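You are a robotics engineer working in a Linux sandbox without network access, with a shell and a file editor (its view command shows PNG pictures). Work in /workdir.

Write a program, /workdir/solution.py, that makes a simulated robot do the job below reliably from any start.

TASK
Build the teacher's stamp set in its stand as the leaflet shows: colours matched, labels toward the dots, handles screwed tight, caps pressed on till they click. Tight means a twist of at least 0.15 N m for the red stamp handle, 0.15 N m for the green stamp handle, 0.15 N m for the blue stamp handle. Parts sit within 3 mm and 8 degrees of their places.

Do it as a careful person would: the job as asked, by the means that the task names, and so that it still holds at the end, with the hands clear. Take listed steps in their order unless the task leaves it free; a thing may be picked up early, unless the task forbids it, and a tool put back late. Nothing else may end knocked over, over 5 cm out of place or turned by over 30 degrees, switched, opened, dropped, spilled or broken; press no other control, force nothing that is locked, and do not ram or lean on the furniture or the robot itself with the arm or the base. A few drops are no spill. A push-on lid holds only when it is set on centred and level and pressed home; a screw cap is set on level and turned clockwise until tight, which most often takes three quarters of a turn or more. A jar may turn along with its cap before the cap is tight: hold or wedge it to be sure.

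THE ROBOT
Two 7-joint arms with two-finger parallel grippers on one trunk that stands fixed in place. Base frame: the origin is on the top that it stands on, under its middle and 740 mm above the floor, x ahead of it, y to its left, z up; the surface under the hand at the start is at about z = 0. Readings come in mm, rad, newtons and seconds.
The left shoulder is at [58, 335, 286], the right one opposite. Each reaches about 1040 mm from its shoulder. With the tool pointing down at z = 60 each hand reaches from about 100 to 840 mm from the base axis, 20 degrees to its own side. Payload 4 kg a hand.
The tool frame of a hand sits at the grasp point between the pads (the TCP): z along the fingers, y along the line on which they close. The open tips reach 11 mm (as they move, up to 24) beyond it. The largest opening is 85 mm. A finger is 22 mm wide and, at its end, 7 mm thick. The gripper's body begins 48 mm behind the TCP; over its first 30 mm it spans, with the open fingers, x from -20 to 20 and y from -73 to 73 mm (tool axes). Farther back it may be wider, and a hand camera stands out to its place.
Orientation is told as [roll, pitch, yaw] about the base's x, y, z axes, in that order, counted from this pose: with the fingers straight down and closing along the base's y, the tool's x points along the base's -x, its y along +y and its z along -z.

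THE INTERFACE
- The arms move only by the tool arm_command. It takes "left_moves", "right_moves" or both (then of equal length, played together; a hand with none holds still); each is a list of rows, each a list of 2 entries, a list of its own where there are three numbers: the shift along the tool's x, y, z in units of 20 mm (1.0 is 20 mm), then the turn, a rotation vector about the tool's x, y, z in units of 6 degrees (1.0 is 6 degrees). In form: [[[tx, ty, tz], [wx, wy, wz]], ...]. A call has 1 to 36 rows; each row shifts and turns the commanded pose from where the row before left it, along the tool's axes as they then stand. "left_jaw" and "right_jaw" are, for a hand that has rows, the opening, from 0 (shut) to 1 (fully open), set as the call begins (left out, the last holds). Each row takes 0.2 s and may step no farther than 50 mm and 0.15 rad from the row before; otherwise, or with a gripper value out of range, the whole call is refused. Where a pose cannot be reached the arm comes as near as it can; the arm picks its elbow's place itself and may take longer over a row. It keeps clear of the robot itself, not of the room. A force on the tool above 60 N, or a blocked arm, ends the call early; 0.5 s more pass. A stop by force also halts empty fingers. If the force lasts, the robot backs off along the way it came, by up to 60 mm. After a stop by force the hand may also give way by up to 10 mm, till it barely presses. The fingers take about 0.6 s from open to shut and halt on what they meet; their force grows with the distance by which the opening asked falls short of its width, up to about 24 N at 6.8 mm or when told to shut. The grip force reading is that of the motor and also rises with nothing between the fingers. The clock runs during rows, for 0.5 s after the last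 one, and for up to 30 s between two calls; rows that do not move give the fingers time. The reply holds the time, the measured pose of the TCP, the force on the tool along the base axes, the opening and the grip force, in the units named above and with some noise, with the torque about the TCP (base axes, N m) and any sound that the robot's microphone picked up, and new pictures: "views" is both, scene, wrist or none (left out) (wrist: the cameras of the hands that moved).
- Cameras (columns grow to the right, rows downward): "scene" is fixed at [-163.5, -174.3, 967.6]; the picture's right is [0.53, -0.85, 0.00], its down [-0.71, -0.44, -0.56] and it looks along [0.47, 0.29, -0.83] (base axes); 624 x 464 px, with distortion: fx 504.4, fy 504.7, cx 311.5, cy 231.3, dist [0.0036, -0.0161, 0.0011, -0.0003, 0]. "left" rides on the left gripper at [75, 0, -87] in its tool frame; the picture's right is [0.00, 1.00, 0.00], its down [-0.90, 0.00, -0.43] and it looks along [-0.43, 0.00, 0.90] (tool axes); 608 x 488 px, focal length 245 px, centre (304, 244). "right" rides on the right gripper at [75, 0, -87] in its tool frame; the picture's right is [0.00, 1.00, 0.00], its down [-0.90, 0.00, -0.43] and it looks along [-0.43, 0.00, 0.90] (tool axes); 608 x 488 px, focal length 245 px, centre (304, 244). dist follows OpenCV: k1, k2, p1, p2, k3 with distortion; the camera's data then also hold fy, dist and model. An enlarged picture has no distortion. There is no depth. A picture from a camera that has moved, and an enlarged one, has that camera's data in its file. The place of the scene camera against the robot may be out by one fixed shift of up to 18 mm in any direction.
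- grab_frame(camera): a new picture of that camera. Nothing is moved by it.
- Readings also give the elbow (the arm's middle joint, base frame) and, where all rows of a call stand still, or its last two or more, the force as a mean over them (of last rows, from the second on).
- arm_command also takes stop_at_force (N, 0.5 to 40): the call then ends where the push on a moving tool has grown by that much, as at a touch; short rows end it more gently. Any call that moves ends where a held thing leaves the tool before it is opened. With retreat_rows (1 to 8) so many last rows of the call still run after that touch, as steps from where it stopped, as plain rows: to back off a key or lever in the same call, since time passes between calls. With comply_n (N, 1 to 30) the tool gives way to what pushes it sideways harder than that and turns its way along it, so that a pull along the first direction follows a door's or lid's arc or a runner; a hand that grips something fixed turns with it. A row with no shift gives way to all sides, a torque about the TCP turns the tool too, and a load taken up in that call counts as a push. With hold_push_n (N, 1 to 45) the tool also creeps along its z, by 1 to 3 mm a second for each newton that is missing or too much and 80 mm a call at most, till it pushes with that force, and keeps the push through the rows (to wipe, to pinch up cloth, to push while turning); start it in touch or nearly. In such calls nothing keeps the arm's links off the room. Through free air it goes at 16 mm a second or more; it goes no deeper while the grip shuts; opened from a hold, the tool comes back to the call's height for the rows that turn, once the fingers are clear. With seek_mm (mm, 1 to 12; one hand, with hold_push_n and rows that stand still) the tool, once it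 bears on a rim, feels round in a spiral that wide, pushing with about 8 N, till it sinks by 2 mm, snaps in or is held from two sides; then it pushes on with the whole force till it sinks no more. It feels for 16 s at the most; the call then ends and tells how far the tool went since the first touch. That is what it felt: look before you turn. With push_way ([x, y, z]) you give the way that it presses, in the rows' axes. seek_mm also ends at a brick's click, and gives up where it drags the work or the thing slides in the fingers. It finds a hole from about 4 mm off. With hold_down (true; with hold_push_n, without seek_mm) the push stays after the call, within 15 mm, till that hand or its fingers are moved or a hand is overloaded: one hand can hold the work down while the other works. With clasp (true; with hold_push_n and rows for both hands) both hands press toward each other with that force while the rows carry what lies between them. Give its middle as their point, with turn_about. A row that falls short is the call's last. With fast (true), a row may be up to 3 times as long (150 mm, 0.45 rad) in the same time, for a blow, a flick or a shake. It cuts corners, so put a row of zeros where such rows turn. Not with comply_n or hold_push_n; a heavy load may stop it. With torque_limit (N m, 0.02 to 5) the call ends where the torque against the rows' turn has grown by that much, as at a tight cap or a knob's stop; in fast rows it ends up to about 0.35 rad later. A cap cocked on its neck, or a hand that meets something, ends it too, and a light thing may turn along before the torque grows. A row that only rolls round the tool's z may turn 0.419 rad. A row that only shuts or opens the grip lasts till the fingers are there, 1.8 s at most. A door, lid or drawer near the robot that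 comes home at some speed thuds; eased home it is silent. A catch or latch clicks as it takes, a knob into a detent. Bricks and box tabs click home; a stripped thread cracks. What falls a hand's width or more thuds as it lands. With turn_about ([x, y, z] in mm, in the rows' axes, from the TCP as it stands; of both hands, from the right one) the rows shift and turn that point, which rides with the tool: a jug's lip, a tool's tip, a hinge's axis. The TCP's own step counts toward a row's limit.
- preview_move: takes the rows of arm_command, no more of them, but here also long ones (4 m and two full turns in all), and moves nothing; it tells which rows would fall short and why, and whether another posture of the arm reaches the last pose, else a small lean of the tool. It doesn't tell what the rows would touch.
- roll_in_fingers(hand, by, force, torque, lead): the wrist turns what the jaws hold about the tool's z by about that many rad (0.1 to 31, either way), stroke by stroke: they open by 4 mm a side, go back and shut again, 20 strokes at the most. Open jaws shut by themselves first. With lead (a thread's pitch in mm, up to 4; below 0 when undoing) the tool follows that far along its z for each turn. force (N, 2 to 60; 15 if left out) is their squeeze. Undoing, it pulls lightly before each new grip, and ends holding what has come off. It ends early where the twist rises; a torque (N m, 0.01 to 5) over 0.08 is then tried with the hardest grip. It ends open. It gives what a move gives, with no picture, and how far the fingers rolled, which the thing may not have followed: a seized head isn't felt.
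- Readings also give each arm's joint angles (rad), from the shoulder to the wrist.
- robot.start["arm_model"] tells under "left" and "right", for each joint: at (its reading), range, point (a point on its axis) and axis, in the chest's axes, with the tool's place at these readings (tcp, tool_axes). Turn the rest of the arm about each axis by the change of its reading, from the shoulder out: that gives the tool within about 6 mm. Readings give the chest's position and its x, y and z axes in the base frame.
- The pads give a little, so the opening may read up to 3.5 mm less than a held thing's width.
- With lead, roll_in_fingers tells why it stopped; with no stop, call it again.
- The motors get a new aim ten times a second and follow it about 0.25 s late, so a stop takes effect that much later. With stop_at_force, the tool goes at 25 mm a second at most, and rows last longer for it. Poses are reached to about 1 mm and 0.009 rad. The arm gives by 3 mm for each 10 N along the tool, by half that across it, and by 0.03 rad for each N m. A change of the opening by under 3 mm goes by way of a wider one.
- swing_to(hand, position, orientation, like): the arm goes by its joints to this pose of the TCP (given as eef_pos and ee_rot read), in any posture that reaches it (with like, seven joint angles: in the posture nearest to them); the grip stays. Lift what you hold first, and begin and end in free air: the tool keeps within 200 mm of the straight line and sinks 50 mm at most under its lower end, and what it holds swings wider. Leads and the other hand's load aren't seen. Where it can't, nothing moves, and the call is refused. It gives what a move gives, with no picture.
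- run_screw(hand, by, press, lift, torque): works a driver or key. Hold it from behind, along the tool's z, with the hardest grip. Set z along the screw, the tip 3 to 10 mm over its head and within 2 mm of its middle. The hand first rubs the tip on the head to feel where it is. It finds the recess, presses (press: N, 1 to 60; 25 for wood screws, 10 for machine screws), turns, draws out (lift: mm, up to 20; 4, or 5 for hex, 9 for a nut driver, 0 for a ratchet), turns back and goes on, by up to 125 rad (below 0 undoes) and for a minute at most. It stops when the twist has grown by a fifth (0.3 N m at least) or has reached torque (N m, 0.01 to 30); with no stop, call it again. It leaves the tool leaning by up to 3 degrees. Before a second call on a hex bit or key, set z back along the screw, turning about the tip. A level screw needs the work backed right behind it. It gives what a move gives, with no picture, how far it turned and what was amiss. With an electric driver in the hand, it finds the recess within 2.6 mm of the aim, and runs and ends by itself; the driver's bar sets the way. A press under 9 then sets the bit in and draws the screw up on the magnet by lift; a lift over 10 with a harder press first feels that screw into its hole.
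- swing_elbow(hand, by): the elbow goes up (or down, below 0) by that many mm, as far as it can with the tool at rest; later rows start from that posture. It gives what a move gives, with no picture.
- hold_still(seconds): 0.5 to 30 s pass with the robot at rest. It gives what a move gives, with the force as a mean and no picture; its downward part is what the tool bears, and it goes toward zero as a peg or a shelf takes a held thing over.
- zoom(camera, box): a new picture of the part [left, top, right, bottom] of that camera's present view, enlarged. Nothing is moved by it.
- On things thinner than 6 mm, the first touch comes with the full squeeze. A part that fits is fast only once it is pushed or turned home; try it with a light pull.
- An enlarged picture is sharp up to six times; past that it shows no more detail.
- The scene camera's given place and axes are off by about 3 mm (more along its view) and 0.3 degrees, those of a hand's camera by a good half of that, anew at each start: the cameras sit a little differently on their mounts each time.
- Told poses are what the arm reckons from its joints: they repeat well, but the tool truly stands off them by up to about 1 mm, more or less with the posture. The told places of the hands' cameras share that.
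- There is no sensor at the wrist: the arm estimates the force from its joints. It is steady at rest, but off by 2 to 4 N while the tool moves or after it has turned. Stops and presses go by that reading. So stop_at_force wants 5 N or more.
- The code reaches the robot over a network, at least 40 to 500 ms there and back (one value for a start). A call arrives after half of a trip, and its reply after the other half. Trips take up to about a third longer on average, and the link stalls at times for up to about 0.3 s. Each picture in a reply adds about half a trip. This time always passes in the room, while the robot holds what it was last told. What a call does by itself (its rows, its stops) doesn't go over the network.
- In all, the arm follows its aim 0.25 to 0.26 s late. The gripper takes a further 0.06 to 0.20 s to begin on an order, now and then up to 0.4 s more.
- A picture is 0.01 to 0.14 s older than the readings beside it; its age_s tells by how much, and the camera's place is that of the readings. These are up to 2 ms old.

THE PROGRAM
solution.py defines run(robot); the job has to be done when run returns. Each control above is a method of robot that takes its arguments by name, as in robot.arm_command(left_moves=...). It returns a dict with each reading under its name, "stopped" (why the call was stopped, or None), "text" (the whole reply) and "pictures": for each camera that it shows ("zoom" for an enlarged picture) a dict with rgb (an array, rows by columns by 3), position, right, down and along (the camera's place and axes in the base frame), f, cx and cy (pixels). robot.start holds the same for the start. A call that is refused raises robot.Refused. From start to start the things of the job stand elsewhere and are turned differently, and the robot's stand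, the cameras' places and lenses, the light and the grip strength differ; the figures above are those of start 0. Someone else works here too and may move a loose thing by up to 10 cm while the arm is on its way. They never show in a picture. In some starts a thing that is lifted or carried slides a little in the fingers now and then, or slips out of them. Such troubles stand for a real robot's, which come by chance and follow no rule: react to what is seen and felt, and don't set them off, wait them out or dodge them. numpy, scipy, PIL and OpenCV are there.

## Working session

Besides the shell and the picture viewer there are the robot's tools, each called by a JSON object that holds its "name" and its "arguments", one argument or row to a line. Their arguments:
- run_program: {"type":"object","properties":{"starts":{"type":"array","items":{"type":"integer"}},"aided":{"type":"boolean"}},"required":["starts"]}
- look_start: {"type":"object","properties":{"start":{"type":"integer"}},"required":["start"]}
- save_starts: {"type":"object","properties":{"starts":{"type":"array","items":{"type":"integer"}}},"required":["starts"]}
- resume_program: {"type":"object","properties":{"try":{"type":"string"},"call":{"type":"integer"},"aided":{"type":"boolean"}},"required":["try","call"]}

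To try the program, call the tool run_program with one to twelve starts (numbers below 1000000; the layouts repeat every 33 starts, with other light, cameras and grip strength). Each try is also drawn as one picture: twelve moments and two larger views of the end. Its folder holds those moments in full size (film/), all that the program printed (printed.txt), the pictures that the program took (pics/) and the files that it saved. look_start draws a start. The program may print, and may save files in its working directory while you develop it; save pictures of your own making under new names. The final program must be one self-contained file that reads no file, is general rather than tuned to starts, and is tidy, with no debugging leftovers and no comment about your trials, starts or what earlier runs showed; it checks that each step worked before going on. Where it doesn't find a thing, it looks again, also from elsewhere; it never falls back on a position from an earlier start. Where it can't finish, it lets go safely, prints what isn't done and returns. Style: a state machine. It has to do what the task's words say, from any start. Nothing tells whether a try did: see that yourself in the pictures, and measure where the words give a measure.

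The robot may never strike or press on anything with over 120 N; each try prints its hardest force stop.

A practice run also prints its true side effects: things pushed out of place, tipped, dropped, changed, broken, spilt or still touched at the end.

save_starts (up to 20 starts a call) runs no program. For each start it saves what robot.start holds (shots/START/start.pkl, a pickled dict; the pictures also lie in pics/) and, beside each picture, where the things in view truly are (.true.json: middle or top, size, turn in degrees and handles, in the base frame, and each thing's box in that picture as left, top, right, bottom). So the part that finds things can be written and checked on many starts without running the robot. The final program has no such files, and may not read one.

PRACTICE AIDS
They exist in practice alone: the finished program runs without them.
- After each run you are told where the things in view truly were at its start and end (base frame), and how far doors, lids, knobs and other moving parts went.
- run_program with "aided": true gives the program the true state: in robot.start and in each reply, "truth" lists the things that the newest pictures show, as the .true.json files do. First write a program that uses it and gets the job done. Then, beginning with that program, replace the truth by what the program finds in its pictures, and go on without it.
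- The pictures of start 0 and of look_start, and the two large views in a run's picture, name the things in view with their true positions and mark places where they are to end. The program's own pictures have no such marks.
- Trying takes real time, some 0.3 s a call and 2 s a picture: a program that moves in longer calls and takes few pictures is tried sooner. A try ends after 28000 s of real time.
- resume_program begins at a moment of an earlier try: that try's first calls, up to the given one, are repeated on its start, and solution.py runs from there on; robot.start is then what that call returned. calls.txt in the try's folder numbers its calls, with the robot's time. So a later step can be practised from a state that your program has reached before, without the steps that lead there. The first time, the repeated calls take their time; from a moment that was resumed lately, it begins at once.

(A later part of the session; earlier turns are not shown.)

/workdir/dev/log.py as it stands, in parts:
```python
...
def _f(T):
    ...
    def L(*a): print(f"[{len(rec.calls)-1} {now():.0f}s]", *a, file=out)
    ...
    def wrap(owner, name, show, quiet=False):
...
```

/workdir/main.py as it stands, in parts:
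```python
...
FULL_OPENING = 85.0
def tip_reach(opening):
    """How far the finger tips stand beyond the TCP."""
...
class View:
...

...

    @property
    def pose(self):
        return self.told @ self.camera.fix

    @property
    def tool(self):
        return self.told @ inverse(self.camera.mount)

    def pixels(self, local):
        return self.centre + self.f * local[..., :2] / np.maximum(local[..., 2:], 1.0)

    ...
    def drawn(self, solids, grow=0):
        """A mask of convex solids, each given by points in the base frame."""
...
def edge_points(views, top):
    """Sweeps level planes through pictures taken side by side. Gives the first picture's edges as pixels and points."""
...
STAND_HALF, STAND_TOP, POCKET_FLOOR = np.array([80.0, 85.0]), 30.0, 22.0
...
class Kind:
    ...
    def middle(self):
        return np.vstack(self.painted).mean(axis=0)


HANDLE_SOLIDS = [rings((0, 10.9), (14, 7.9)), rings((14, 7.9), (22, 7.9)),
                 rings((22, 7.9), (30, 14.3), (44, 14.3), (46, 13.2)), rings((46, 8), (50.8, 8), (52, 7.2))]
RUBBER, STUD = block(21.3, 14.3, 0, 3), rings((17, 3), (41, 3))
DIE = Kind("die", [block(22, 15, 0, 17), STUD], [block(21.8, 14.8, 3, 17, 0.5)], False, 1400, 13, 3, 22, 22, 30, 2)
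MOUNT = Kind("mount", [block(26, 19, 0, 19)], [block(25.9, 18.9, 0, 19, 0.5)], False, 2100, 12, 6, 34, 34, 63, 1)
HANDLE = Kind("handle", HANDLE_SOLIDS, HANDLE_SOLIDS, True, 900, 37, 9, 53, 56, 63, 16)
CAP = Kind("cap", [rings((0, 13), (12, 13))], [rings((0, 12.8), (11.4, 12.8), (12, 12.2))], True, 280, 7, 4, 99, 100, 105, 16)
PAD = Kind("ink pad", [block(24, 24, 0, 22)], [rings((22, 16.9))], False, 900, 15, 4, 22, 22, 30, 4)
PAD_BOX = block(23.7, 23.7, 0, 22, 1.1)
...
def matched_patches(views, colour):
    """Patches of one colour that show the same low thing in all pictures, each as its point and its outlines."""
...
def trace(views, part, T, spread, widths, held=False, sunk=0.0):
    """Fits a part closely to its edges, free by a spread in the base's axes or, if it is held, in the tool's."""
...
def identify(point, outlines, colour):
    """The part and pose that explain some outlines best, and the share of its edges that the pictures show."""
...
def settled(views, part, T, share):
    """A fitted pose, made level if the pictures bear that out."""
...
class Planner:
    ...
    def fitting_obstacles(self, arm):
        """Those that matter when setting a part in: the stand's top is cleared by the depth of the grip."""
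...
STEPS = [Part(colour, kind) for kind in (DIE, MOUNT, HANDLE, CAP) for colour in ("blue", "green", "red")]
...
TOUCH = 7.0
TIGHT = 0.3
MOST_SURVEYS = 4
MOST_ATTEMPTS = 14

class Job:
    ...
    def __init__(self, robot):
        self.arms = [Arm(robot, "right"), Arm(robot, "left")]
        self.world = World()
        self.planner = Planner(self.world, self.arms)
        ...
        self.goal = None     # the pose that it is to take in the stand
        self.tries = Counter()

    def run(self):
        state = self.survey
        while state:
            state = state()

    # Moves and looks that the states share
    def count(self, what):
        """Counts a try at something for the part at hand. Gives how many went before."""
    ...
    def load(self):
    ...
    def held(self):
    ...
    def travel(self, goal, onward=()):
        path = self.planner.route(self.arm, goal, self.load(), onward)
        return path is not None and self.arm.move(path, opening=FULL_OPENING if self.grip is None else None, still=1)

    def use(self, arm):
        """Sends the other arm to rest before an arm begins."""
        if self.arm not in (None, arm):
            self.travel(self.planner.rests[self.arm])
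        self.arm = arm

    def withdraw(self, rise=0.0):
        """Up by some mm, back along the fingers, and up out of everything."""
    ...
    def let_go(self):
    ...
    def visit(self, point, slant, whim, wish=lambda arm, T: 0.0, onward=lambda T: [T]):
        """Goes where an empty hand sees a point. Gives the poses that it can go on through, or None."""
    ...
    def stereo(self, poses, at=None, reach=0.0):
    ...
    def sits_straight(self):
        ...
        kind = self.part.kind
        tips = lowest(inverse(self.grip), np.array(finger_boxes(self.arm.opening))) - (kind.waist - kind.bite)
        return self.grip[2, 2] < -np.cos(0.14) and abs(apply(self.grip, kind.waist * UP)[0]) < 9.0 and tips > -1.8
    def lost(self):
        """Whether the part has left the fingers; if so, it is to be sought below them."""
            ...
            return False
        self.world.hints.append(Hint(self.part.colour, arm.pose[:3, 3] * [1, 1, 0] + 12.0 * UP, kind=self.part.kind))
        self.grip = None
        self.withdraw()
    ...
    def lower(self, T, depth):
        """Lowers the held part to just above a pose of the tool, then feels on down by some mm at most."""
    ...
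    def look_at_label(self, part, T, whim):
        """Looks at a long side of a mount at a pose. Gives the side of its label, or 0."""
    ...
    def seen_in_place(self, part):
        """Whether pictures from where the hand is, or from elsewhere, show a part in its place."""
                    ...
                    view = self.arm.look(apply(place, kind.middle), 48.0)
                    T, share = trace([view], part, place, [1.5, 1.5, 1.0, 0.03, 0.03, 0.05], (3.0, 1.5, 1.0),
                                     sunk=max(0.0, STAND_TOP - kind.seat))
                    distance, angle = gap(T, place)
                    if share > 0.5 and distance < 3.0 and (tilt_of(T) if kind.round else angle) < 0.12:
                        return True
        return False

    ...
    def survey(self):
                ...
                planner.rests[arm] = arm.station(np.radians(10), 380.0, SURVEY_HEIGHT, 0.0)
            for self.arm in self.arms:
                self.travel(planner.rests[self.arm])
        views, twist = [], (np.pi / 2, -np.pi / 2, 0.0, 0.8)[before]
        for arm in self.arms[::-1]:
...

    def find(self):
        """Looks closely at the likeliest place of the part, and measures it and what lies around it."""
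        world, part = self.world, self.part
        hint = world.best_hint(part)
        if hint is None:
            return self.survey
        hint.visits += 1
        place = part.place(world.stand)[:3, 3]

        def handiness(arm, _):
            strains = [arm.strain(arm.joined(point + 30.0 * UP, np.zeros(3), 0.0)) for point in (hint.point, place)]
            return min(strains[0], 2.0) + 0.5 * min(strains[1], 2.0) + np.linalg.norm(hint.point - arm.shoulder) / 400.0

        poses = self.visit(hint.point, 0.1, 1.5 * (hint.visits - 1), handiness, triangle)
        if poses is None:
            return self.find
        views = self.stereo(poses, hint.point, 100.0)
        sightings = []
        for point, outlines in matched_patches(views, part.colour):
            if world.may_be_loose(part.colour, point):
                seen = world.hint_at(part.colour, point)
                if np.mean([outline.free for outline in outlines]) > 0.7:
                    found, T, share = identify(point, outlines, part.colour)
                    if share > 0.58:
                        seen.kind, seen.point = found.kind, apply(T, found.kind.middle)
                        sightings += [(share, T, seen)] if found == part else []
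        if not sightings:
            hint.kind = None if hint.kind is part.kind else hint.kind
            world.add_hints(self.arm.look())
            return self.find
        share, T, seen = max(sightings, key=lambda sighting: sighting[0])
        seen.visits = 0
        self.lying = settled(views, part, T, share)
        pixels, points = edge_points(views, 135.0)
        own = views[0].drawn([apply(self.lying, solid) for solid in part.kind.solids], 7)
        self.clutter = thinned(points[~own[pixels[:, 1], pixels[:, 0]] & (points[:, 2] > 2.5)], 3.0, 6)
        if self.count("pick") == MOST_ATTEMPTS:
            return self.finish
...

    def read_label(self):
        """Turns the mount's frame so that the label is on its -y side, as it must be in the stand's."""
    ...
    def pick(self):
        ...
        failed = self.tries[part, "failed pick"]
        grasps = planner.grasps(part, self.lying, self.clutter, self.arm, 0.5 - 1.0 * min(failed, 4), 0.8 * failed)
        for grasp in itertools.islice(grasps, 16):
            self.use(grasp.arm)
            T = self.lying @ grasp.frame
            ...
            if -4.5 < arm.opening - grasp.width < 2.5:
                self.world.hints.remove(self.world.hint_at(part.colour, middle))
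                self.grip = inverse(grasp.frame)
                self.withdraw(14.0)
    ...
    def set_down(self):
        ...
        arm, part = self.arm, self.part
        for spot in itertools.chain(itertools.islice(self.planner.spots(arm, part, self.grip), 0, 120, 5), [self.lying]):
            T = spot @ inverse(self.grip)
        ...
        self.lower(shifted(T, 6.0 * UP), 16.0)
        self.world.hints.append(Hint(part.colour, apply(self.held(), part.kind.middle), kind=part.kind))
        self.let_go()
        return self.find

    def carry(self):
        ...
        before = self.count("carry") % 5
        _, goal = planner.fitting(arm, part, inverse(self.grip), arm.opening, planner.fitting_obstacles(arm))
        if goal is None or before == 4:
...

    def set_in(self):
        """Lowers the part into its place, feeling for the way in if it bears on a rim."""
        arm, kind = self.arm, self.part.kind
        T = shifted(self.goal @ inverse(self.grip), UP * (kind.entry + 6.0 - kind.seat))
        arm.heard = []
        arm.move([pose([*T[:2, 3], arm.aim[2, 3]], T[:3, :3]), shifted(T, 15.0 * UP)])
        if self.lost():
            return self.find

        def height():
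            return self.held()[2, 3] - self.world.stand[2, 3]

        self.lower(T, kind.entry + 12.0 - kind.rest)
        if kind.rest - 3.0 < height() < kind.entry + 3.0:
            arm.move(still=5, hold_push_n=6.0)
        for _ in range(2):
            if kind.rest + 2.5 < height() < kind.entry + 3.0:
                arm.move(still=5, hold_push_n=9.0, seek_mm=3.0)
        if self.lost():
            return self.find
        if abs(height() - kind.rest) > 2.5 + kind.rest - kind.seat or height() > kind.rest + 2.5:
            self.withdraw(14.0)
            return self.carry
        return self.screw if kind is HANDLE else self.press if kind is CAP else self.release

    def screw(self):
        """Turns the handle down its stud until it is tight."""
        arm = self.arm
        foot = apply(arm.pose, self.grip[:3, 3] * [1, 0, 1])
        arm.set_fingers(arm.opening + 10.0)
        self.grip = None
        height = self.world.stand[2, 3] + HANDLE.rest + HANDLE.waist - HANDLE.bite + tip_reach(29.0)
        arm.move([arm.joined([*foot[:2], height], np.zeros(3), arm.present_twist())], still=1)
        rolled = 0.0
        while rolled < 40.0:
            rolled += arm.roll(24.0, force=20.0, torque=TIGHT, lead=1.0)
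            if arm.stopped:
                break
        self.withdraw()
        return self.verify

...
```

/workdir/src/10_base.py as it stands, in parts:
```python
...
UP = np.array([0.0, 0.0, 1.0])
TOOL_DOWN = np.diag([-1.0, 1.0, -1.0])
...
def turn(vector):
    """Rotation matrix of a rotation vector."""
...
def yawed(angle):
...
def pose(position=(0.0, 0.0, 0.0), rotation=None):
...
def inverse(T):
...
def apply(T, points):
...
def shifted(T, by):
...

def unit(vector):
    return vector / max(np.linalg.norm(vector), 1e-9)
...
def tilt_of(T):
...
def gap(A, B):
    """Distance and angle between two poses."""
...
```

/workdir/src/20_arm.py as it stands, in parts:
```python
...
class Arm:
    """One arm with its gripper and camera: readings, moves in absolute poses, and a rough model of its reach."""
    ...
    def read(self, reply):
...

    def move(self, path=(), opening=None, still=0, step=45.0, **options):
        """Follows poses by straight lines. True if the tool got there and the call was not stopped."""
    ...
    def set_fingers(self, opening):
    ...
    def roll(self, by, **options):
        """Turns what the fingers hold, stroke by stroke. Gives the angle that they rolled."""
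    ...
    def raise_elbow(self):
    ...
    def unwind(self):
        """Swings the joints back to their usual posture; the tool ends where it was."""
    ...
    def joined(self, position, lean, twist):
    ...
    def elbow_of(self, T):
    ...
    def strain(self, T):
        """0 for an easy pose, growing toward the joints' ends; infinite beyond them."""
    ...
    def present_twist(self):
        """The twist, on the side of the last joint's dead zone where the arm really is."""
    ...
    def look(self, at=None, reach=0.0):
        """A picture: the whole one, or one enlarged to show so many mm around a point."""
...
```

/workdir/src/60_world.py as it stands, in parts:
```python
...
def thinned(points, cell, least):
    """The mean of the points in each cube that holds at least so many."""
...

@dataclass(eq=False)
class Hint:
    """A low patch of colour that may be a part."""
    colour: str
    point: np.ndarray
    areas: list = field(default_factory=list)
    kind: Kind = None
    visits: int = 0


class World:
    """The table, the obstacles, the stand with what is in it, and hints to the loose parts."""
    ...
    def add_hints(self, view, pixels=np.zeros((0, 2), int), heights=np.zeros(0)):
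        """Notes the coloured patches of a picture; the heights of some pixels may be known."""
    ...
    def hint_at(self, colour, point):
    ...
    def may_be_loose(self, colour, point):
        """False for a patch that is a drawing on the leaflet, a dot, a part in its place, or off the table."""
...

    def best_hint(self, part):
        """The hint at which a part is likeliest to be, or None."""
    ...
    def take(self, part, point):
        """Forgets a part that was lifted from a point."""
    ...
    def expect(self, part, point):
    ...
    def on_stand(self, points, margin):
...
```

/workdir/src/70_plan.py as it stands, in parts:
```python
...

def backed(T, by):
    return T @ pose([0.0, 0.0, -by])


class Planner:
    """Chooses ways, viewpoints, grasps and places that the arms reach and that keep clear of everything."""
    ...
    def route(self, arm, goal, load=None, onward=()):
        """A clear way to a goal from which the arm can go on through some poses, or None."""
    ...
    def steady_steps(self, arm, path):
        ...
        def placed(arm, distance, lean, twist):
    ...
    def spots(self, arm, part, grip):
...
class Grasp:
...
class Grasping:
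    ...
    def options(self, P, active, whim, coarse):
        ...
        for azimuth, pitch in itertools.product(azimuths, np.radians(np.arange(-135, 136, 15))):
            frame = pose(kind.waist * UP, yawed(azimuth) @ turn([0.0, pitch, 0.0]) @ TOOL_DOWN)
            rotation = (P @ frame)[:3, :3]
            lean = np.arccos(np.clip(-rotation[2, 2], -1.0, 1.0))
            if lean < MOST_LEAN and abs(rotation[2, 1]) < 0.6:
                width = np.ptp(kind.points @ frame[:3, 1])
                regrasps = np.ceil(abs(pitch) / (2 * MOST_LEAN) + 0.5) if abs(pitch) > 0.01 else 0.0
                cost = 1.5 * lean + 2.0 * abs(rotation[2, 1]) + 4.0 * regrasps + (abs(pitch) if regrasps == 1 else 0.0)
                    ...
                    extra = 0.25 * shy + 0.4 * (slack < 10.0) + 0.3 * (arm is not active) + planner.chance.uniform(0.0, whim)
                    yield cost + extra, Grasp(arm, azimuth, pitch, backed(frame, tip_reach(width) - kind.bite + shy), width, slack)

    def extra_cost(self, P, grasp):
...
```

```bash
cd /workdir && cat dev/log.py dev/rec.py && cat slides.py && ls runs
```

```text
import traceback
TIME_CAP = 1500


def _f(T):
    return f"({T[0,3]:.1f},{T[1,3]:.1f},{T[2,3]:.1f} y{np.degrees(yaw_of(T)):.1f} t{np.degrees(tilt_of(T)):.1f})"


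def _instrument(job, rec):
    g = globals(); out = open('log.txt', 'w', buffering=1); depth = [0]
    def now():
        for n, kw, r in rec.calls[::-1]:
            if 'clock' in r: return r['clock']
    job._now = now
    def L(*a): print(f"[{len(rec.calls)-1} {now():.0f}s]", *a, file=out)
    def true(part):
        name = 'stamp stand' if part is None else 'small ink pad' if part.kind is PAD else f"{part.colour} picture cap" if part.kind is CAP else f"{part.colour} stamp {part.kind.name}"
        for n, kw, r in rec.calls[::-1][:3]:
            for t in r.get('truth') or []:
                if t['name'] == name: return t
    def mid(part, T): return apply(T, [0, 0, 15 if part is None else part.kind.points[:, 2].max() / 2])
    def tr(part, T):
        t = true(part)
        return '' if t is None else f"ERR {np.round(mid(part, T) - t['centre'], 1)} true y{t.get('yaw')} t{t.get('tilt')}"
    def wrap(owner, name, show, quiet=False):
        f = owner[name] if isinstance(owner, dict) else getattr(owner, name)
        def w(*a, **k):
            depth[0] += quiet
            try: r = f(*a, **k)
            finally: depth[0] -= quiet
            s = None if depth[0] else show(r, *a, **k)
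            if s: L('  ', name, s)
            return r
        owner.__setitem__(name, w) if isinstance(owner, dict) else setattr(owner, name, w)
    def moved(v, part, A, B): return f"moved {np.round(v.tool[:3,:3].T @ (mid(part, B) - mid(part, A)), 1)} {np.degrees(gap(A, B)[1]):.1f}d"
    wrap(g, 'identify', lambda r, *a, **k: f"{r[0]} {_f(r[1])} q {r[2]:.2f} {tr(r[0], r[1])}", True)
    wrap(g, 'settled', lambda r, v, part, *a: f"{_f(r)} {tr(part, r)}", True)
    wrap(g, 'retrace', lambda r, v, part, T: f"{_f(r[0])} {moved(v, part, T, r[0])} q {r[1]:.2f} {tr(part, r[0])}", True)
    wrap(g, 'trace_held', lambda r, v, part, T: f"{_f(r[0])} {moved(v, part, T, r[0])} q {r[1]:.2f} {tr(part, r[0])}", True)
    wrap(g, 'trace', lambda r, v, part, T, *a, **k: f"{part} {_f(r[0])} {moved(v[0], part, T, r[0])} q {r[1]:.2f} {tr(part, r[0])}")
    wrap(g, 'fit_stand', lambda r, *a, **k: f"{_f(r[0])} q {r[1]:.2f} {tr(None, r[0])}" + (f" n {len(a[0])} fix {np.round(k['camera'].fix[:3,3],2)} {np.round(np.degrees(turn_vector(k['camera'].fix[:3,:3])),2)}" if k.get('camera') else ''))
    wrap(g, 'label_side', lambda r, *a: f"{r}")
    wrap(World, 'add_station', lambda r, w, views: f"at {np.round(views[0].pose[:3,3])}")
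    wrap(World, 'best_hint', lambda r, w, part: r and f"{np.round(r.point)} {np.round(r.areas)} {r.kind and r.kind.name} v{r.visits}")
    wrap(Arm, 'in_reach', lambda r, arm, path: '' if r else f"{arm.side} NO goal {np.round(path[-1][:3,3])} {rec.calls[-1][2]['text'][:260] if rec.calls[-1][0]=='preview_move' else 'refused'}")
    wrap(Planner, 'route', lambda r, p, arm, goal, *a: '' if r else f"{arm.side} NONE to {np.round(goal[:3,3])} lean {np.round(arm.split(goal)[0],2)} twist {arm.split(goal)[1]:.2f}")
    def mv(r, arm, path=(), **k):
        rep = rec.calls[-1][2]
        if r and not any(x in k for x in ('stop_at_force', 'hold_push_n')) and k.get('opening') != 0.0 and 'heard' not in rep['text']: return ''
        foot = ''
        if job.grip is not None:
            foot = f"foot {np.round(job.held()[:3,3],1)} "
            if job.goal is not None and np.linalg.norm((job.held() - job.goal)[:2, 3]) < 20:
                d = job.held()[:3, 3] - job.goal[:3, 3]; foot = f"togoal {np.round(arm.pose[:3,:3].T @ (d * [1,1,0]), 1)[:2]} h {job.held()[2,3] - job.world.stand[2,3]:.1f} "
        tag = ' '.join(f"{a[:4]}={b}" for a, b in k.items() if a not in ('step', 'still') and b is not None)
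        return (f"{arm.side[0]} {'' if r else 'X '}{tag} at {np.round(arm.pose[:3,3],1)} " + (f"off {np.round(arm.pose[:3,3]-path[-1][:3,3],1)} " if len(path) else '') +
                f"w {arm.opening} F {rep[arm.side+'_contact_force']} " + foot + f"{(arm.stopped or '').split('hand): ')[-1][:50]} {[l for l in rep['text'].splitlines() if 'heard' in l] or ''}")
    wrap(Arm, 'move', mv)
    wrap(Arm, 'roll', lambda r, arm, *a, **k: f"{r} {arm.stopped} strokes {rec.calls[-1][2].get('strokes')} at {np.round(arm.pose[:3,3],1)}")
    return L


def run(robot):
    rec = Rec(robot); job = Job(rec); L = _instrument(job, rec)
    state = job.survey
    try:
        while state:
            L(state.__name__.upper(), job.part or '', job.arm.side if job.arm else '', f"cpu {time.process_time():.0f} real {time.time()-rec.t0:.0f}")
            state = HOOK(job, state) or state
            state = state()
            if job._now() > TIME_CAP and state and job.grip is None: state = job.finish; globals()['TIME_CAP'] = 1e9
        L('END', f"real {time.time()-rec.t0:.0f}")
    except Exception:
        L(traceback.format_exc()); print('CRASH', traceback.format_exc()[-300:])
    rec.dump()


def HOOK(job, state):
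    return None


import pickle, sys, time


class Rec:
    """dev: records every call and reply"""
    def __init__(s, robot):
        s.r = robot; s.start = robot.start; s.Refused = robot.Refused; s.calls = []; s.t0 = time.time()
        s.calls.append(('start', {}, s.slim(robot.start)))
    def slim(s, rep):
        d = dict(rep); d['pictures'] = {k: {a: b for a, b in v.items() if a != 'rgb'} for k, v in rep.get('pictures', {}).items()}
        return d
    def __getattr__(s, name):
        f = getattr(s.r, name)
        def g(**kw):
            t = time.time(); rep = f(**kw)
            d = s.slim(rep); d['real'] = time.time() - t
            s.calls.append((name, kw, d)); return rep
        return g
    def dump(s):
        pickle.dump(s.calls, open('calls.pkl', 'wb'))
import pickle,numpy as np,sys,re
from main import *
def slides(d):
    calls=pickle.load(open(d+'/calls.pkl','rb')); hold={}; n=0; out=[]; last={}
    for i,(nm,kw,r) in enumerate(calls[1:],1):
        if 'left_opening' not in r: continue
        tr={t['name']:t for t in r.get('truth') or [] if 'tilt' in t}
        for s in('left','right'):
            T=pose(r[s+'_eef_pos'],Rotation.from_euler('xyz',r[s+'_ee_rot']).as_matrix()@TOOL_DOWN)
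            if kw.get(s+'_jaw') is not None:
                hold.pop(s,None)
                if kw[s+'_jaw']==0 and tr:
                    name=min(tr,key=lambda k:np.linalg.norm(tr[k]['centre']-T[:3,3])); hold[s]=[name,apply(inverse(T),tr[name]['centre']),r[s+'_opening']]; n+=1
            elif s in hold and hold[s][0] in tr and nm=='arm_command':
                p=apply(inverse(T),tr[hold[s][0]]['centre']); dd=p-hold[s][1]; hold[s][1]=p
                if np.linalg.norm(dd)>2.4 and not any(k in kw for k in('stop_at_force','hold_push_n')): out.append(f"slide {i} {hold[s][0]} {np.round(dd,1)} w{r[s+'_opening']}")
        for k,t in tr.items():
            if k in last and k not in [h[0] for h in hold.values()] and last[k][1]>=i-3 and last[k][2]==0 and np.linalg.norm(np.subtract(t['centre'],last[k][0]))>9: out.append(f"MOVED {i} {k} {last[k][0]}->{t['centre']} t{t['tilt']}")
            last[k]=(t['centre'],i,int(k in [h[0] for h in hold.values()]))
    return n,out
if __name__=='__main__':
    for d in sys.argv[1:]:
        n,o=slides(d); print(d,n,'holds'); [print('   ',x) for x in o[:14]]
003_start5
004_start5
005_start5
006_start5
007_start5
008_start5
009_start0
009_start1
009_start20
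009_start30
009_start5
009_start9
010_start0
010_start4
011_start0
011_start1
011_start20
011_start4
011_start5
011_start9
```

```bash
cd /workdir && python3 - <<'EOF'
import re
p='src/80_job.py'
s=open(p).read()
def rep(a,b,cnt=1):
    global s
    assert s.count(a)>=1,a
    s=s.replace(a,b) if cnt==0 else s.replace(a,b,cnt)

rep('''TIGHT = 0.3
''','''TIGHT = 0.3
LEAST_THREAD = 12.0  # rad; a handle that sticks sooner sits askew
''')
rep('''        self.arms = [Arm(robot, "right"), Arm(robot, "left")]
''','''        self.robot = robot
        self.arms = [Arm(robot, "right"), Arm(robot, "left")]
''')
rep('''        self.tries = Counter()

    def run(self):
        state = self.survey
        while state:
            state = state()
''','''        self.fastened = []   # the handles that went tight and the caps that clicked
        self.doubts = []
        self.tries = Counter()

    def run(self):
        state = self.survey
        while state:
            try:
                state = state()
            except self.robot.Refused as refusal:
                self.doubts.append(f"the robot refused a call ({refusal})")
                state = self.report if state == self.finish else self.finish
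''')
rep('''        path = self.planner.route(self.arm, goal, self.load(), onward)
        return path is not None and self.arm.move(path, opening=FULL_OPENING if self.grip is None else None, still=1)

    def use(self, arm):
        """Sends the other arm to rest before an arm begins."""
        if self.arm not in (None, arm):
            self.travel(self.planner.rests[self.arm])
        self.arm = arm
''','''        """Goes by a clear way to a pose from which some more can be reached; raises the elbow where it would sag."""
        arm, path = self.arm, self.planner.route(self.arm, goal, self.load(), onward)
        while path:
            steady = max(self.planner.steady_steps(arm, path + list(onward)), 2)
            if not arm.move(path[:steady], opening=FULL_OPENING if self.grip is None else None, still=1):
                return False
            if steady < len(path) + len(onward):
                arm.raise_elbow()
            path = path[steady:]
        return path is not None

    def rest(self):
        if self.travel(self.planner.rests[self.arm]) and self.arm.wound > 1.0:
            self.arm.unwind()

    def use(self, arm):
        """Sends the other arm to rest before an arm begins."""
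        if self.arm not in (None, arm):
            self.rest()
        self.arm = arm
''')
rep('''        self.world.hints.append(Hint(self.part.colour, arm.pose[:3, 3] * [1, 1, 0] + 12.0 * UP, kind=self.part.kind))
''','''        self.world.expect(self.part, arm.pose[:3, 3] * [1, 1, 0] + 12.0 * UP)
''')
rep('''                    T, share = trace([view], part, place, [1.5, 1.5, 1.0, 0.03, 0.03, 0.05], (3.0, 1.5, 1.0),
                                     sunk=max(0.0, STAND_TOP - kind.seat))
                    distance, angle = gap(T, place)
                    if share > 0.5 and distance < 3.0 and (tilt_of(T) if kind.round else angle) < 0.12:
                        return True
''','''                    T, share = trace([view], part, place, [1.5, 1.5, 0.2, 1e-5, 1e-5, 0.05], (3.0, 1.5, 0.8),
                                     sunk=max(0.0, STAND_TOP - kind.seat))
                    distance, angle = gap(T, place)
                    if share > 0.5 and distance < 2.5 and (kind.round or angle < 0.12):
                        return True
''')
rep('''            for self.arm in self.arms:
                self.travel(planner.rests[self.arm])
        views''','''            for self.arm in self.arms:
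                self.rest()
        views''')
rep('''        for self.arm in self.arms:
            self.travel(planner.rests[self.arm])
        if not views''','''        for self.arm in self.arms:
            self.rest()
        if not views''')
a=s.index('    def find(self):'); b=s.index('    def read_label(self):')
s=s[:a]+'''    def find(self):
        """Looks closely at the likeliest place of the part, and measures it and what lies around it."""
        world, part = self.world, self.part
        hint = world.best_hint(part)
        if hint is None:
            return self.survey
        hint.visits += 1
        if self.arm.wound > 1.6:
            self.rest()
        place = part.place(world.stand)[:3, 3]

        def handiness(arm, _):
            strains = [arm.strain(arm.joined(point + 30.0 * UP, np.zeros(3), 0.0)) for point in (hint.point, place)]
            return min(strains[0], 2.0) + 0.5 * min(strains[1], 2.0) + np.linalg.norm(hint.point - arm.shoulder) / 400.0

        poses = self.visit(hint.point, 0.1, 1.5 * (hint.visits - 1), handiness, triangle)
        if poses is None:
            return self.find
        views = self.stereo(poses, hint.point, 100.0)
        sightings = [sighting for sighting in world.sightings(views, part.colour) if sighting.part == part]
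        best = max(sightings, key=lambda sighting: sighting.share, default=None)
        if best is None:
            hint.kind = None if hint.kind is part.kind else hint.kind
            world.add_hints(self.arm.look())
            return self.find
        if best.share < 0.7 and self.count("faint") % 3 < 2:
            return self.find
        best.hint.visits = 0
        self.lying = settled(views, part, best.pose, best.share)
        pixels, points = edge_points(views, 135.0)
        own = views[0].drawn([apply(self.lying, solid) for solid in part.kind.solids], 7)
        self.clutter = thinned(points[~own[pixels[:, 1], pixels[:, 0]] & (points[:, 2] > 2.5)], 3.0, 6)
        if self.count("pick") == MOST_ATTEMPTS:
            return self.finish
        return self.read_label if part.kind is MOUNT and tilt_of(self.lying) < 0.8 else self.pick

'''+s[b:]
rep('''        grasps = planner.grasps(part, self.lying, self.clutter, self.arm, 0.5 - 1.0 * min(failed, 4), 0.8 * failed)
        for grasp in itertools.islice(grasps, 16):
''','''        grasping = Grasping(planner, part, self.clutter, 0.5 - 1.0 * min(failed, 4))
        for _, grasp in itertools.islice(grasping.grasps(self.lying, self.arm, 0.8 * failed), 16):
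''')
rep('''                self.world.hints.remove(self.world.hint_at(part.colour, middle))
''','''                self.world.take(part, middle)
''')
rep('''itertools.chain(itertools.islice(self.planner.spots(arm, part, self.grip), 0, 120, 5), [self.lying]):''','''self.planner.spots(arm, part, self.grip)[:24] + [self.lying]:''')
rep('''        self.world.hints.append(Hint(part.colour, apply(self.held(), part.kind.middle), kind=part.kind))
        self.let_go()
        return self.find
''','''        self.world.expect(part, apply(self.held(), part.kind.middle))
        self.let_go()
        return self.audit if self.tries.pop((part, "misfit"), 0) else self.find

    def audit(self):
        """Where a part would not go into its place, checks the loose part that it was to go on."""
        beneath = [part for part in self.world.placed if part.colour == self.part.colour]
        if not beneath or beneath[-1] in self.fastened:
            return self.find
        self.part = beneath[-1]
        self.world.placed.remove(self.part)
        return self.verify
''')
rep('''arm.opening, planner.fitting_obstacles(arm))''','''arm.opening)''')
a=s.index('    def set_in(self):'); b=s.index('def run(robot):')
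s=s[:a]+'''    def set_in(self):
        """Lowers the part into its place, feeling for the way in if it bears on a rim."""
        arm, kind = self.arm, self.part.kind
        T = shifted(self.goal @ inverse(self.grip), UP * (kind.entry + 6.0 - kind.seat))
        arm.heard = []
        arm.move([pose([*T[:2, 3], arm.aim[2, 3]], T[:3, :3])])
        if self.lost():
            return self.find

        def height():
            return self.held()[2, 3] - self.world.stand[2, 3]

        self.lower(T, kind.entry + 12.0 - kind.rest)
        if kind.rest - 3.0 < height() < kind.entry + 3.0:
            arm.move(still=5, hold_push_n=6.0)
        for _ in range(2):
            if kind.rest + 2.5 < height() < kind.entry + 3.0:
                arm.move(still=5, hold_push_n=9.0, seek_mm=3.0)
        if self.lost():
            return self.find
        if not kind.seat - 2.5 < height() < (kind.entry - 1.5 if kind is HANDLE else kind.rest + 2.5):
            self.count("misfit")
            self.withdraw(14.0)
            return self.carry
        return self.screw if kind is HANDLE else self.press if kind is CAP else self.release

    def screw(self):
        """Turns the handle down its stud until it is tight."""
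        arm = self.arm
        foot = apply(arm.pose, self.grip[:3, 3] * [1, 0, 1])
        arm.set_fingers(arm.opening + 10.0)
        self.grip = None
        upright = arm.joined([*foot[:2], self.world.stand[2, 3] + HANDLE.rest], np.zeros(3), arm.present_twist())
        arm.move([upright @ inverse(pose(rotation=TOOL_DOWN)) @ HANDLE.held_at(0.0, 0.0)], still=1)
        rolled = 0.0
        for _ in range(4):
            rolled += arm.roll(24.0, force=20.0, torque=TIGHT, lead=1.0)
            if arm.stopped or rolled > 36.0:
                break
        if "twist" not in arm.stopped or rolled < LEAST_THREAD:
            return self.unscrew
        self.fastened.append(self.part)
        self.withdraw()
        return self.verify

    def unscrew(self):
        """Takes a handle that did not go tight off its stud again."""
        arm = self.arm
        arm.roll(-24.0, force=20.0, lead=-1.0)
        arm.set_fingers(0.0)
        self.grip = inverse(HANDLE.held_at(0.0, 0.0))
        self.count("misfit")
        self.withdraw(14.0)
        return self.check_grip

    def press(self):
        """Pushes the cap on until it clicks: between the fingers, and failing that with their tips."""
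        arm = self.arm
        for push in (16.0, 22.0):
            if not arm.heard_click():
                arm.move(still=6, hold_push_n=push)
        top = apply(self.held(), CAP.points[:, 2].max() * UP)
        self.let_go()
        if not arm.heard_click():
            T = arm.joined([*top[:2], self.goal[2, 3] + 12.0 + tip_reach(0.0)], np.zeros(3), arm.present_twist())
            arm.move([shifted(T, 30.0 * UP)], opening=0.0, still=4)
            self.lower(shifted(T, 8.0 * UP), 14.0)
            arm.move(still=8, hold_push_n=28.0)
            self.withdraw()
        if arm.heard_click():
            self.fastened.append(self.part)
        return self.verify

    def release(self):
        self.let_go()
        return self.verify

    def verify(self):
        """Checks in pictures that the part is in its place, and a mount's label toward its dot."""
        world, part = self.world, self.part
        world.placed.append(part)
        good = self.seen_in_place(part)
        if good and part.kind is MOUNT:
            sides = (self.look_at_label(part, part.place(world.stand), 1.5 * look) for look in range(3))
            good = next((side for side in sides if side), -1) < 0
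        if not good and part not in self.fastened:
            world.placed.remove(part)
            world.expect(part, apply(part.place(world.stand), part.kind.middle))
        return self.next_part

    def inspect(self):
        """Looks once more at the top of each stamp."""
        for cap in (part for part in STEPS if part.kind is CAP):
            if cap not in self.fastened:
                self.doubts.append(f"the {cap} did not click")
            if not self.seen_in_place(cap):
                self.doubts.append(f"the {cap.colour} stamp is not seen upright in its pocket")
        return self.finish

    def finish(self):
        """Sets down what is still held, and takes the hand clear."""
        if self.grip is not None:
            self.lower(self.arm.aim, 400.0)
            self.let_go()
        if self.arm:
            self.rest()
        return self.report

    def report(self):
        undone = [f"the {part} is not in its place" for part in STEPS if part not in self.world.placed] + self.doubts
        print("Not done: " + "; ".join(undone) + "." if undone else "The stamp set is built.")


'''+s[b:]
rep('''        upright = arm.joined([*foot[:2], self.world.stand[2, 3] + HANDLE.rest], np.zeros(3), arm.present_twist())
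        arm.move([upright @ inverse(pose(rotation=TOOL_DOWN)) @ HANDLE.held_at(0.0, 0.0)], still=1)
''','''        height = self.world.stand[2, 3] + HANDLE.rest + HANDLE.held_at(0.0, 0.0)[2, 3]
        arm.move([arm.joined([*foot[:2], height], np.zeros(3), arm.present_twist())], still=1)
''')
open(p,'w').write(s)

p='src/55_parts.py'
s=open(p).read()
rep('''        return np.vstack(self.painted).mean(axis=0)

''','''        return np.vstack(self.painted).mean(axis=0)

    def width(self, azimuth):
        return np.ptp(self.points @ yawed(azimuth)[:, 1])

    def held_at(self, azimuth, pitch, shy=0.0):
        """The tool's pose in the part's frame, for fingers that come from some side and stop short by some mm."""
        frame = pose(self.waist * UP, yawed(azimuth) @ turn([0.0, pitch, 0.0]) @ TOOL_DOWN)
        return backed(frame, tip_reach(self.width(azimuth)) - self.bite + shy)

''')
open(p,'w').write(s)

p='src/70_plan.py'
s=open(p).read()
rep('''def backed(T, by):
    return T @ pose([0.0, 0.0, -by])


''','')
rep('''            frame = pose(kind.waist * UP, yawed(azimuth) @ turn([0.0, pitch, 0.0]) @ TOOL_DOWN)
            rotation = (P @ frame)[:3, :3]
''','''            rotation = (P @ kind.held_at(azimuth, pitch))[:3, :3]
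''')
rep('''                width = np.ptp(kind.points @ frame[:3, 1])
''','')
rep('''                    yield cost + extra, Grasp(arm, azimuth, pitch, backed(frame, tip_reach(width) - kind.bite + shy), width, slack)
''','''                    yield cost + extra, Grasp(arm, azimuth, pitch, kind.held_at(azimuth, pitch, shy), kind.width(azimuth), slack)
''')
open(p,'w').write(s)

p='src/10_base.py'
s=open(p).read()
rep('''def unit(vector):''','''def backed(T, by):
    return T @ pose([0.0, 0.0, -by])


def unit(vector):''')
open(p,'w').write(s)

p='src/20_arm.py'
s=open(p).read()
rep('''    def move(self, path=()''','''    @property
    def wound(self):
        """How far the upper arm is twisted from its usual posture."""
        return abs(self.joints[2])

    def heard_click(self):
        return any("snap" in sound or "click" in sound for sound in self.heard)

    def move(self, path=()''')
open(p,'w').write(s)

p='src/60_world.py'
s=open(p).read()
rep('''class World:''','''@dataclass(eq=False)
class Sighting:
    """A part that close pictures show, with the share of its edges that they bear out."""
    part: Part
    pose: np.ndarray
    share: float
    hint: Hint


class World:''')
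rep('''    def best_hint(self, part):''','''    def sightings(self, views, colour):
        """Yields the loose parts of a colour in some close pictures, and notes them at their hints."""
        for point, outlines in matched_patches(views, colour):
            if self.may_be_loose(colour, point):
                hint = self.hint_at(colour, point)
                if np.mean([outline.free for outline in outlines]) > 0.7:
                    part, T, share = identify(point, outlines, colour)
                    afloat = apply(T, part.kind.points)[:, 2].min() > 30.0 and not self.on_stand(point, 0.0)
                    if share > (0.75 if afloat else 0.58):
                        hint.kind, hint.point = part.kind, apply(T, part.kind.middle)
                        yield Sighting(part, T, share, hint)

    def best_hint(self, part):''')
open(p,'w').write(s)

p='dev/log.py'
s=open(p).read()
rep('TIME_CAP = 1500','TIME_CAP = 2300')
rep('''    return L
''','''    def js(arm): return f"j {np.round(arm.joints,2)} elbow {np.round(arm.elbow)} want {np.round(arm.elbow_of(arm.pose))} {arm.stopped}"
    wrap(Arm, 'raise_elbow', lambda r, arm: f"{arm.side[0]} {rec.calls[-1][0]} {rec.calls[-1][1].get('by', 0):.0f} {js(arm)}")
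    wrap(Arm, 'unwind', lambda r, arm: f"{arm.side[0]} {rec.calls[-1][0]} {js(arm)}")
    wrap(Planner, 'spots', lambda r, *a: f"{len(r)} " + ' '.join(_f(P) for P in r[:2]))
    gg = Grasping.grasps
    def grasps(s, P, active, whim, coarse=False):
        for c, g_ in gg(s, P, active, whim, coarse):
            if not coarse: L('   grasp', f"{c:.1f} {g_.arm.side} az {np.degrees(g_.azimuth):.0f} pitch {np.degrees(g_.pitch):.0f} w {g_.width:.0f} slack {g_.slack}")
            yield c, g_
    Grasping.grasps = grasps
    return L
''')
open(p,'w').write(s)
EOF
./build.sh dev log && python3 -m pyflakes main.py 2>/dev/null; python3 -c "import main" && cat replay.py && grep -n "heard" runs/011_start*/log.txt | sed 's/.*\[/[/' | sort | uniq -c
```

```text
"""replay(run_dir, call) -> (module, job) : replays the run's own solution.py on its recorded replies up to a call"""
import pickle,glob,os,sys,importlib.util,numpy as np,cv2
class Stop(Exception): pass
class Fake:
    class Refused(Exception): pass
    def __init__(s,d,upto):
        s.calls=pickle.load(open(d+'/calls.pkl','rb')); s.i=0; s.upto=upto; s.k=0
        s.files=sorted((f for f in glob.glob(d+'/pics/*.png') if not os.path.basename(f).startswith('000')),key=lambda f:int(os.path.basename(f).split('_')[0]))
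        s.start=dict(s.calls[0][2]); s.start['pictures']={k:dict(v,rgb=cv2.imread(f'{d}/pics/000_{k}.png')[...,::-1].copy()) for k,v in s.start['pictures'].items()}
    def __getattr__(s,name):
        if name.startswith('_'): raise AttributeError(name)
        def g(**kw):
            if s.i>=s.upto: raise Stop()
            n,k,r=s.calls[s.i+1]
            if n!=name:
                if name=='preview_move': raise s.Refused()
                raise RuntimeError(f'diverged at {s.i+1}: {name} vs {n}')
            s.i+=1; r=dict(r); pics={}
            for key,v in r['pictures'].items():
                pics[key]=dict(v,rgb=cv2.imread(s.files[s.k])[...,::-1].copy()); s.k+=1
            r['pictures']=pics; return r
        return g
def replay(d,upto):
    spec=importlib.util.spec_from_file_location('old',d+'/solution.py'); m=importlib.util.module_from_spec(spec); sys.modules['old']=m; spec.loader.exec_module(m)
    job=m.Job(Fake(d,upto))
    try: job.run()
    except Stop: pass
    return m,job
     12 ['heard: snap']
```

{"name": "run_program", "arguments": {
  "starts": [1,20,14,26],
  "aided": true
}}

```text
start 1: the program ran to its end; ended at 1683 s after 733 calls; force stops 0; side effects: none; picture: runs/012_start1/film.png
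truly, at the start (base frame, mm): stamp stand middle [324.0, 125.0, 15.0], turned 91.0 degrees; red stamp die middle [295.0, -220.0, 25.0], turned -85.0 degrees; red stamp mount middle [404.0, -188.0, 14.0], turned 100.0 degrees; green stamp die middle [184.0, -222.0, 21.0], turned 154.0 degrees; green stamp mount middle [122.0, -65.0, 10.0], turned -69.0 degrees; blue stamp die middle [428.0, -116.0, 25.0], turned -69.0 degrees; blue stamp mount middle [437.0, -21.0, 10.0], turned -43.0 degrees; small ink pad middle [274.0, 369.0, 19.0], turned 121.0 degrees; red stamp handle middle [472.0, 250.0, 16.0], turned 112.0 degrees; red picture cap middle [198.0, 307.0, 6.0], turned 89.0 degrees; green stamp handle middle [377.0, 254.0, 34.0], turned 45.0 degrees; green picture cap middle [445.0, 312.0, 11.0], turned 127.0 degrees; blue stamp handle middle [527.0, 467.0, 26.0], turned -61.0 degrees; blue picture cap middle [142.0, 161.0, 6.0], turned -124.0 degrees; handle board middle [339.0, 336.0, 10.0], turned -81.0 degrees; stamp set leaflet middle [590.0, 110.0, 133.0], turned -90.0 degrees
truly, at the end (base frame, mm): stamp stand middle [322.0, 123.0, 15.0], turned 90.0 degrees; red stamp mount middle [269.0, 81.0, 43.0], turned 90.0 degrees; green stamp mount middle [271.0, 166.0, 43.0], turned 90.0 degrees; blue stamp mount middle [353.0, 83.0, 43.0], turned 90.0 degrees; small ink pad middle [361.0, 165.0, 33.0], turned 0.0 degrees; red stamp handle middle [269.0, 81.0, 79.0], turned -135.0 degrees; red picture cap middle [269.0, 81.0, 105.0], turned 10.0 degrees; green stamp handle middle [270.0, 166.0, 79.0], turned -34.0 degrees; green picture cap middle [270.0, 166.0, 105.0], turned 153.0 degrees; blue stamp handle middle [353.0, 82.0, 79.0], turned -121.0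 degrees; blue picture cap middle [353.0, 82.0, 105.0], turned -57.0 degrees; blue printed t-shirt middle [415.0, -387.0, 37.0], its own corners (two of the hem, then the upper outer ends) [[335.0, -395.0, 6.0], [408.0, -379.0, 5.0], [461.0, -487.0, 5.0], [359.0, -317.0, 5.0]], the middle of its top edge [507.0, -411.0, 6.0], 20% lying open; shirt tub middle [420.0, -400.0, 45.0], turned -90.0 degrees; die tray middle [355.0, -165.0, 6.0], turned 0.0 degrees; handle board middle [338.0, 336.0, 10.0], turned -82.0 degrees
The stamp set is built.

start 20: the program ran to its end; ended at 1916 s after 879 calls; force stops 0; side effects: none; picture: runs/012_start20/film.png
truly, at the start (base frame, mm): stamp stand middle [152.0, -110.0, 15.0], turned -7.0 degrees; red stamp die middle [155.0, -261.0, 21.0], turned 147.0 degrees; red stamp mount middle [55.0, -422.0, 10.0], turned -43.0 degrees; green stamp die middle [223.0, -269.0, 21.0], turned 164.0 degrees; green stamp mount middle [174.0, -402.0, 14.0], turned -119.0 degrees; blue stamp die middle [446.0, -428.0, 21.0], turned 177.0 degrees; blue stamp mount middle [248.0, -423.0, 14.0], turned 127.0 degrees; small ink pad middle [228.0, 252.0, 11.0], turned 84.0 degrees; red stamp handle middle [447.0, 178.0, 26.0], turned 66.0 degrees; red picture cap middle [363.0, 45.0, 6.0], turned 50.0 degrees; green stamp handle middle [280.0, 52.0, 34.0], turned -166.0 degrees; green picture cap middle [165.0, 178.0, 14.0], turned 7.0 degrees; blue stamp handle middle [284.0, 143.0, 34.0], turned 3.0 degrees; blue picture cap middle [86.0, 19.0, 6.0], turned 116.0 degrees; stamp set leaflet middle [490.0, -140.0, 133.0], turned -90.0 degrees; blue printed t-shirt middle [315.0, -637.0, 37.0], its own corners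 (two of the hem, then the upper outer ends) [[235.0, -645.0, 6.0], [308.0, -629.0, 5.0], [361.0, -737.0, 5.0], [259.0, -567.0, 5.0]], the middle of its top edge [407.0, -661.0, 6.0], 20% lying open
truly, at the end (base frame, mm): stamp stand middle [151.0, -110.0, 15.0], turned -6.0 degrees; red stamp mount middle [115.0, -54.0, 43.0], turned -6.0 degrees; green stamp mount middle [198.0, -64.0, 43.0], turned -6.0 degrees; blue stamp mount middle [106.0, -137.0, 43.0], turned -6.0 degrees; small ink pad middle [188.0, -154.0, 33.0], turned 174.0 degrees; red stamp handle middle [115.0, -54.0, 79.0], turned 75.0 degrees; red picture cap middle [115.0, -54.0, 105.0], turned -48.0 degrees; green stamp handle middle [199.0, -63.0, 79.0], turned 83.0 degrees; green picture cap middle [199.0, -63.0, 105.0], turned -7.0 degrees; blue stamp handle middle [106.0, -138.0, 79.0], turned -113.0 degrees; blue picture cap middle [106.0, -138.0, 105.0], turned 105.0 degrees; stamp set leaflet middle [490.0, -140.0, 133.0], turned -90.0 degrees; die tray middle [255.0, -415.0, 6.0], turned 0.0 degrees
truly, parts that move: copier power switch turns from 0 (shut) to 50 (open) degrees: 50 at the start, 50 to 50 on the way, 50 at the end
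The stamp set is built.

start 14: the program ran to its end; ended at 1514 s after 833 calls; force stops 0; side effects: none; picture: runs/012_start14/film.png
truly, at the start (base frame, mm): stamp stand middle [307.0, 187.0, 15.0], turned -91.0 degrees; red stamp die middle [261.0, -132.0, 25.0], turned -56.0 degrees; red stamp mount middle [143.0, -187.0, 10.0], turned -54.0 degrees; green stamp die middle [376.0, 40.0, 21.0], turned 94.0 degrees; green stamp mount middle [103.0, -35.0, 10.0], turned 91.0 degrees; blue stamp die middle [297.0, 15.0, 21.0], turned 36.0 degrees; blue stamp mount middle [203.0, 13.0, 10.0], turned 174.0 degrees; small ink pad middle [240.0, 356.0, 17.0], turned -126.0 degrees; red stamp handle middle [470.0, 328.0, 14.0], turned 71.0 degrees; red picture cap middle [367.0, 573.0, 6.0], turned -62.0 degrees; green stamp handle middle [522.0, 529.0, 26.0], turned -83.0 degrees; green picture cap middle [444.0, 467.0, 14.0], turned 91.0 degrees; blue stamp handle middle [395.0, 448.0, 34.0], turned 83.0 degrees; blue picture cap middle [454.0, 418.0, 11.0], turned -118.0 degrees; die tray middle [355.0, -115.0, 6.0], turned 0.0 degrees; stamp set leaflet middle [597.0, 149.0, 133.0], turned -90.0 degrees
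truly, at the end (base frame, mm): stamp stand middle [308.0, 182.0, 15.0], turned -91.0 degrees; red stamp mount middle [360.0, 223.0, 43.0], turned -90.0 degrees; green stamp mount middle [359.0, 139.0, 43.0], turned -91.0 degrees; blue stamp mount middle [276.0, 225.0, 43.0], turned -91.0 degrees; small ink pad middle [267.0, 141.0, 33.0], turned 179.0 degrees; red stamp handle middle [361.0, 224.0, 79.0], turned -85.0 degrees; red picture cap middle [361.0, 224.0, 105.0], turned -22.0 degrees; green stamp handle middle [359.0, 139.0, 79.0], turned -126.0 degrees; green picture cap middle [359.0, 139.0, 105.0], turned 5.0 degrees; blue stamp handle middle [277.0, 225.0, 79.0], turned -85.0 degrees; blue picture cap middle [277.0, 225.0, 105.0], turned -122.0 degrees; blue printed t-shirt middle [415.0, -337.0, 37.0], its own corners (two of the hem, then the upper outer ends) [[335.0, -345.0, 6.0], [408.0, -328.0, 5.0], [461.0, -437.0, 5.0], [359.0, -267.0, 5.0]], the middle of its top edge [507.0, -361.0, 6.0], 20% lying open; shirt tub middle [420.0, -350.0, 45.0], turned -90.0 degrees; handle board middle [350.0, 400.0, 10.0], turned -90.0 degrees; die tray middle [355.0, -115.0, 6.0], turned 0.0 degrees
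The stamp set is built.

start 26: the program ran to its end; ended at 814 s after 488 calls; force stops 0; side effects: none; picture: runs/012_start26/film.png
truly, at the start (base frame, mm): stamp stand middle [415.0, 30.0, 15.0], turned 0.0 degrees; red stamp die middle [472.0, -106.0, 21.0], turned 179.0 degrees; red stamp mount middle [725.0, -119.0, 10.0], turned -61.0 degrees; green stamp die middle [726.0, 149.0, 25.0], turned -168.0 degrees; green stamp mount middle [695.0, 24.0, 14.0], turned -125.0 degrees; blue stamp die middle [561.0, -37.0, 21.0], turned 135.0 degrees; blue stamp mount middle [860.0, -104.0, 10.0], turned -62.0 degrees; small ink pad middle [68.0, 93.0, 15.0], turned 168.0 degrees; red stamp handle middle [430.0, -245.0, 26.0], turned 177.0 degrees; red picture cap middle [101.0, -39.0, 11.0], turned 142.0 degrees; green stamp handle middle [142.0, 281.0, 26.0], turned -86.0 degrees; green picture cap middle [207.0, -17.0, 14.0], turned -137.0 degrees; blue stamp handle middle [69.0, 31.0, 14.0], turned 111.0 degrees; blue picture cap middle [231.0, -79.0, 6.0], turned 123.0 degrees; stamp set leaflet middle [461.0, 294.0, 133.0], turned 0.0 degrees; handle board middle [193.0, 65.0, 10.0], turned 2.0 degrees
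truly, at the end (base frame, mm): stamp stand middle [413.0, 27.0, 15.0], turned 0.0 degrees; red stamp die middle [370.0, 80.0, 43.0], turned -180.0 degrees; red stamp mount middle [370.0, 80.0, 44.0], turned 1.0 degrees; green stamp die middle [455.0, 80.0, 43.0], turned -179.0 degrees; green stamp mount middle [455.0, 80.0, 44.0], turned 1.0 degrees; blue stamp mount middle [370.0, -4.0, 44.0], turned 0.0 degrees; small ink pad middle [68.0, 93.0, 15.0], turned 169.0 degrees; red stamp handle middle [430.0, -245.0, 26.0], turned 177.0 degrees; red picture cap middle [101.0, -39.0, 11.0], turned 142.0 degrees; green stamp handle middle [142.0, 281.0, 26.0], turned -86.0 degrees; green picture cap middle [207.0, -17.0, 14.0], turned -137.0 degrees; blue stamp handle middle [69.0, 30.0, 14.0], turned 113.0 degrees; blue picture cap middle [231.0, -79.0, 6.0], turned 123.0 degrees; stamp set leaflet middle [461.0, 294.0, 133.0], turned 0.0 degrees
truly, parts that move: copier power switch turns from 0 (shut) to 50 (open) degrees: 50 at the start, 50 to 50 on the way, 50 at the end
Not done: the blue handle is not in its place; the green handle is not in its place; the red handle is not in its place; the blue cap is not in its place; the green cap is not in its place; the red cap is not in its place; the ink pad is not in its place.
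```

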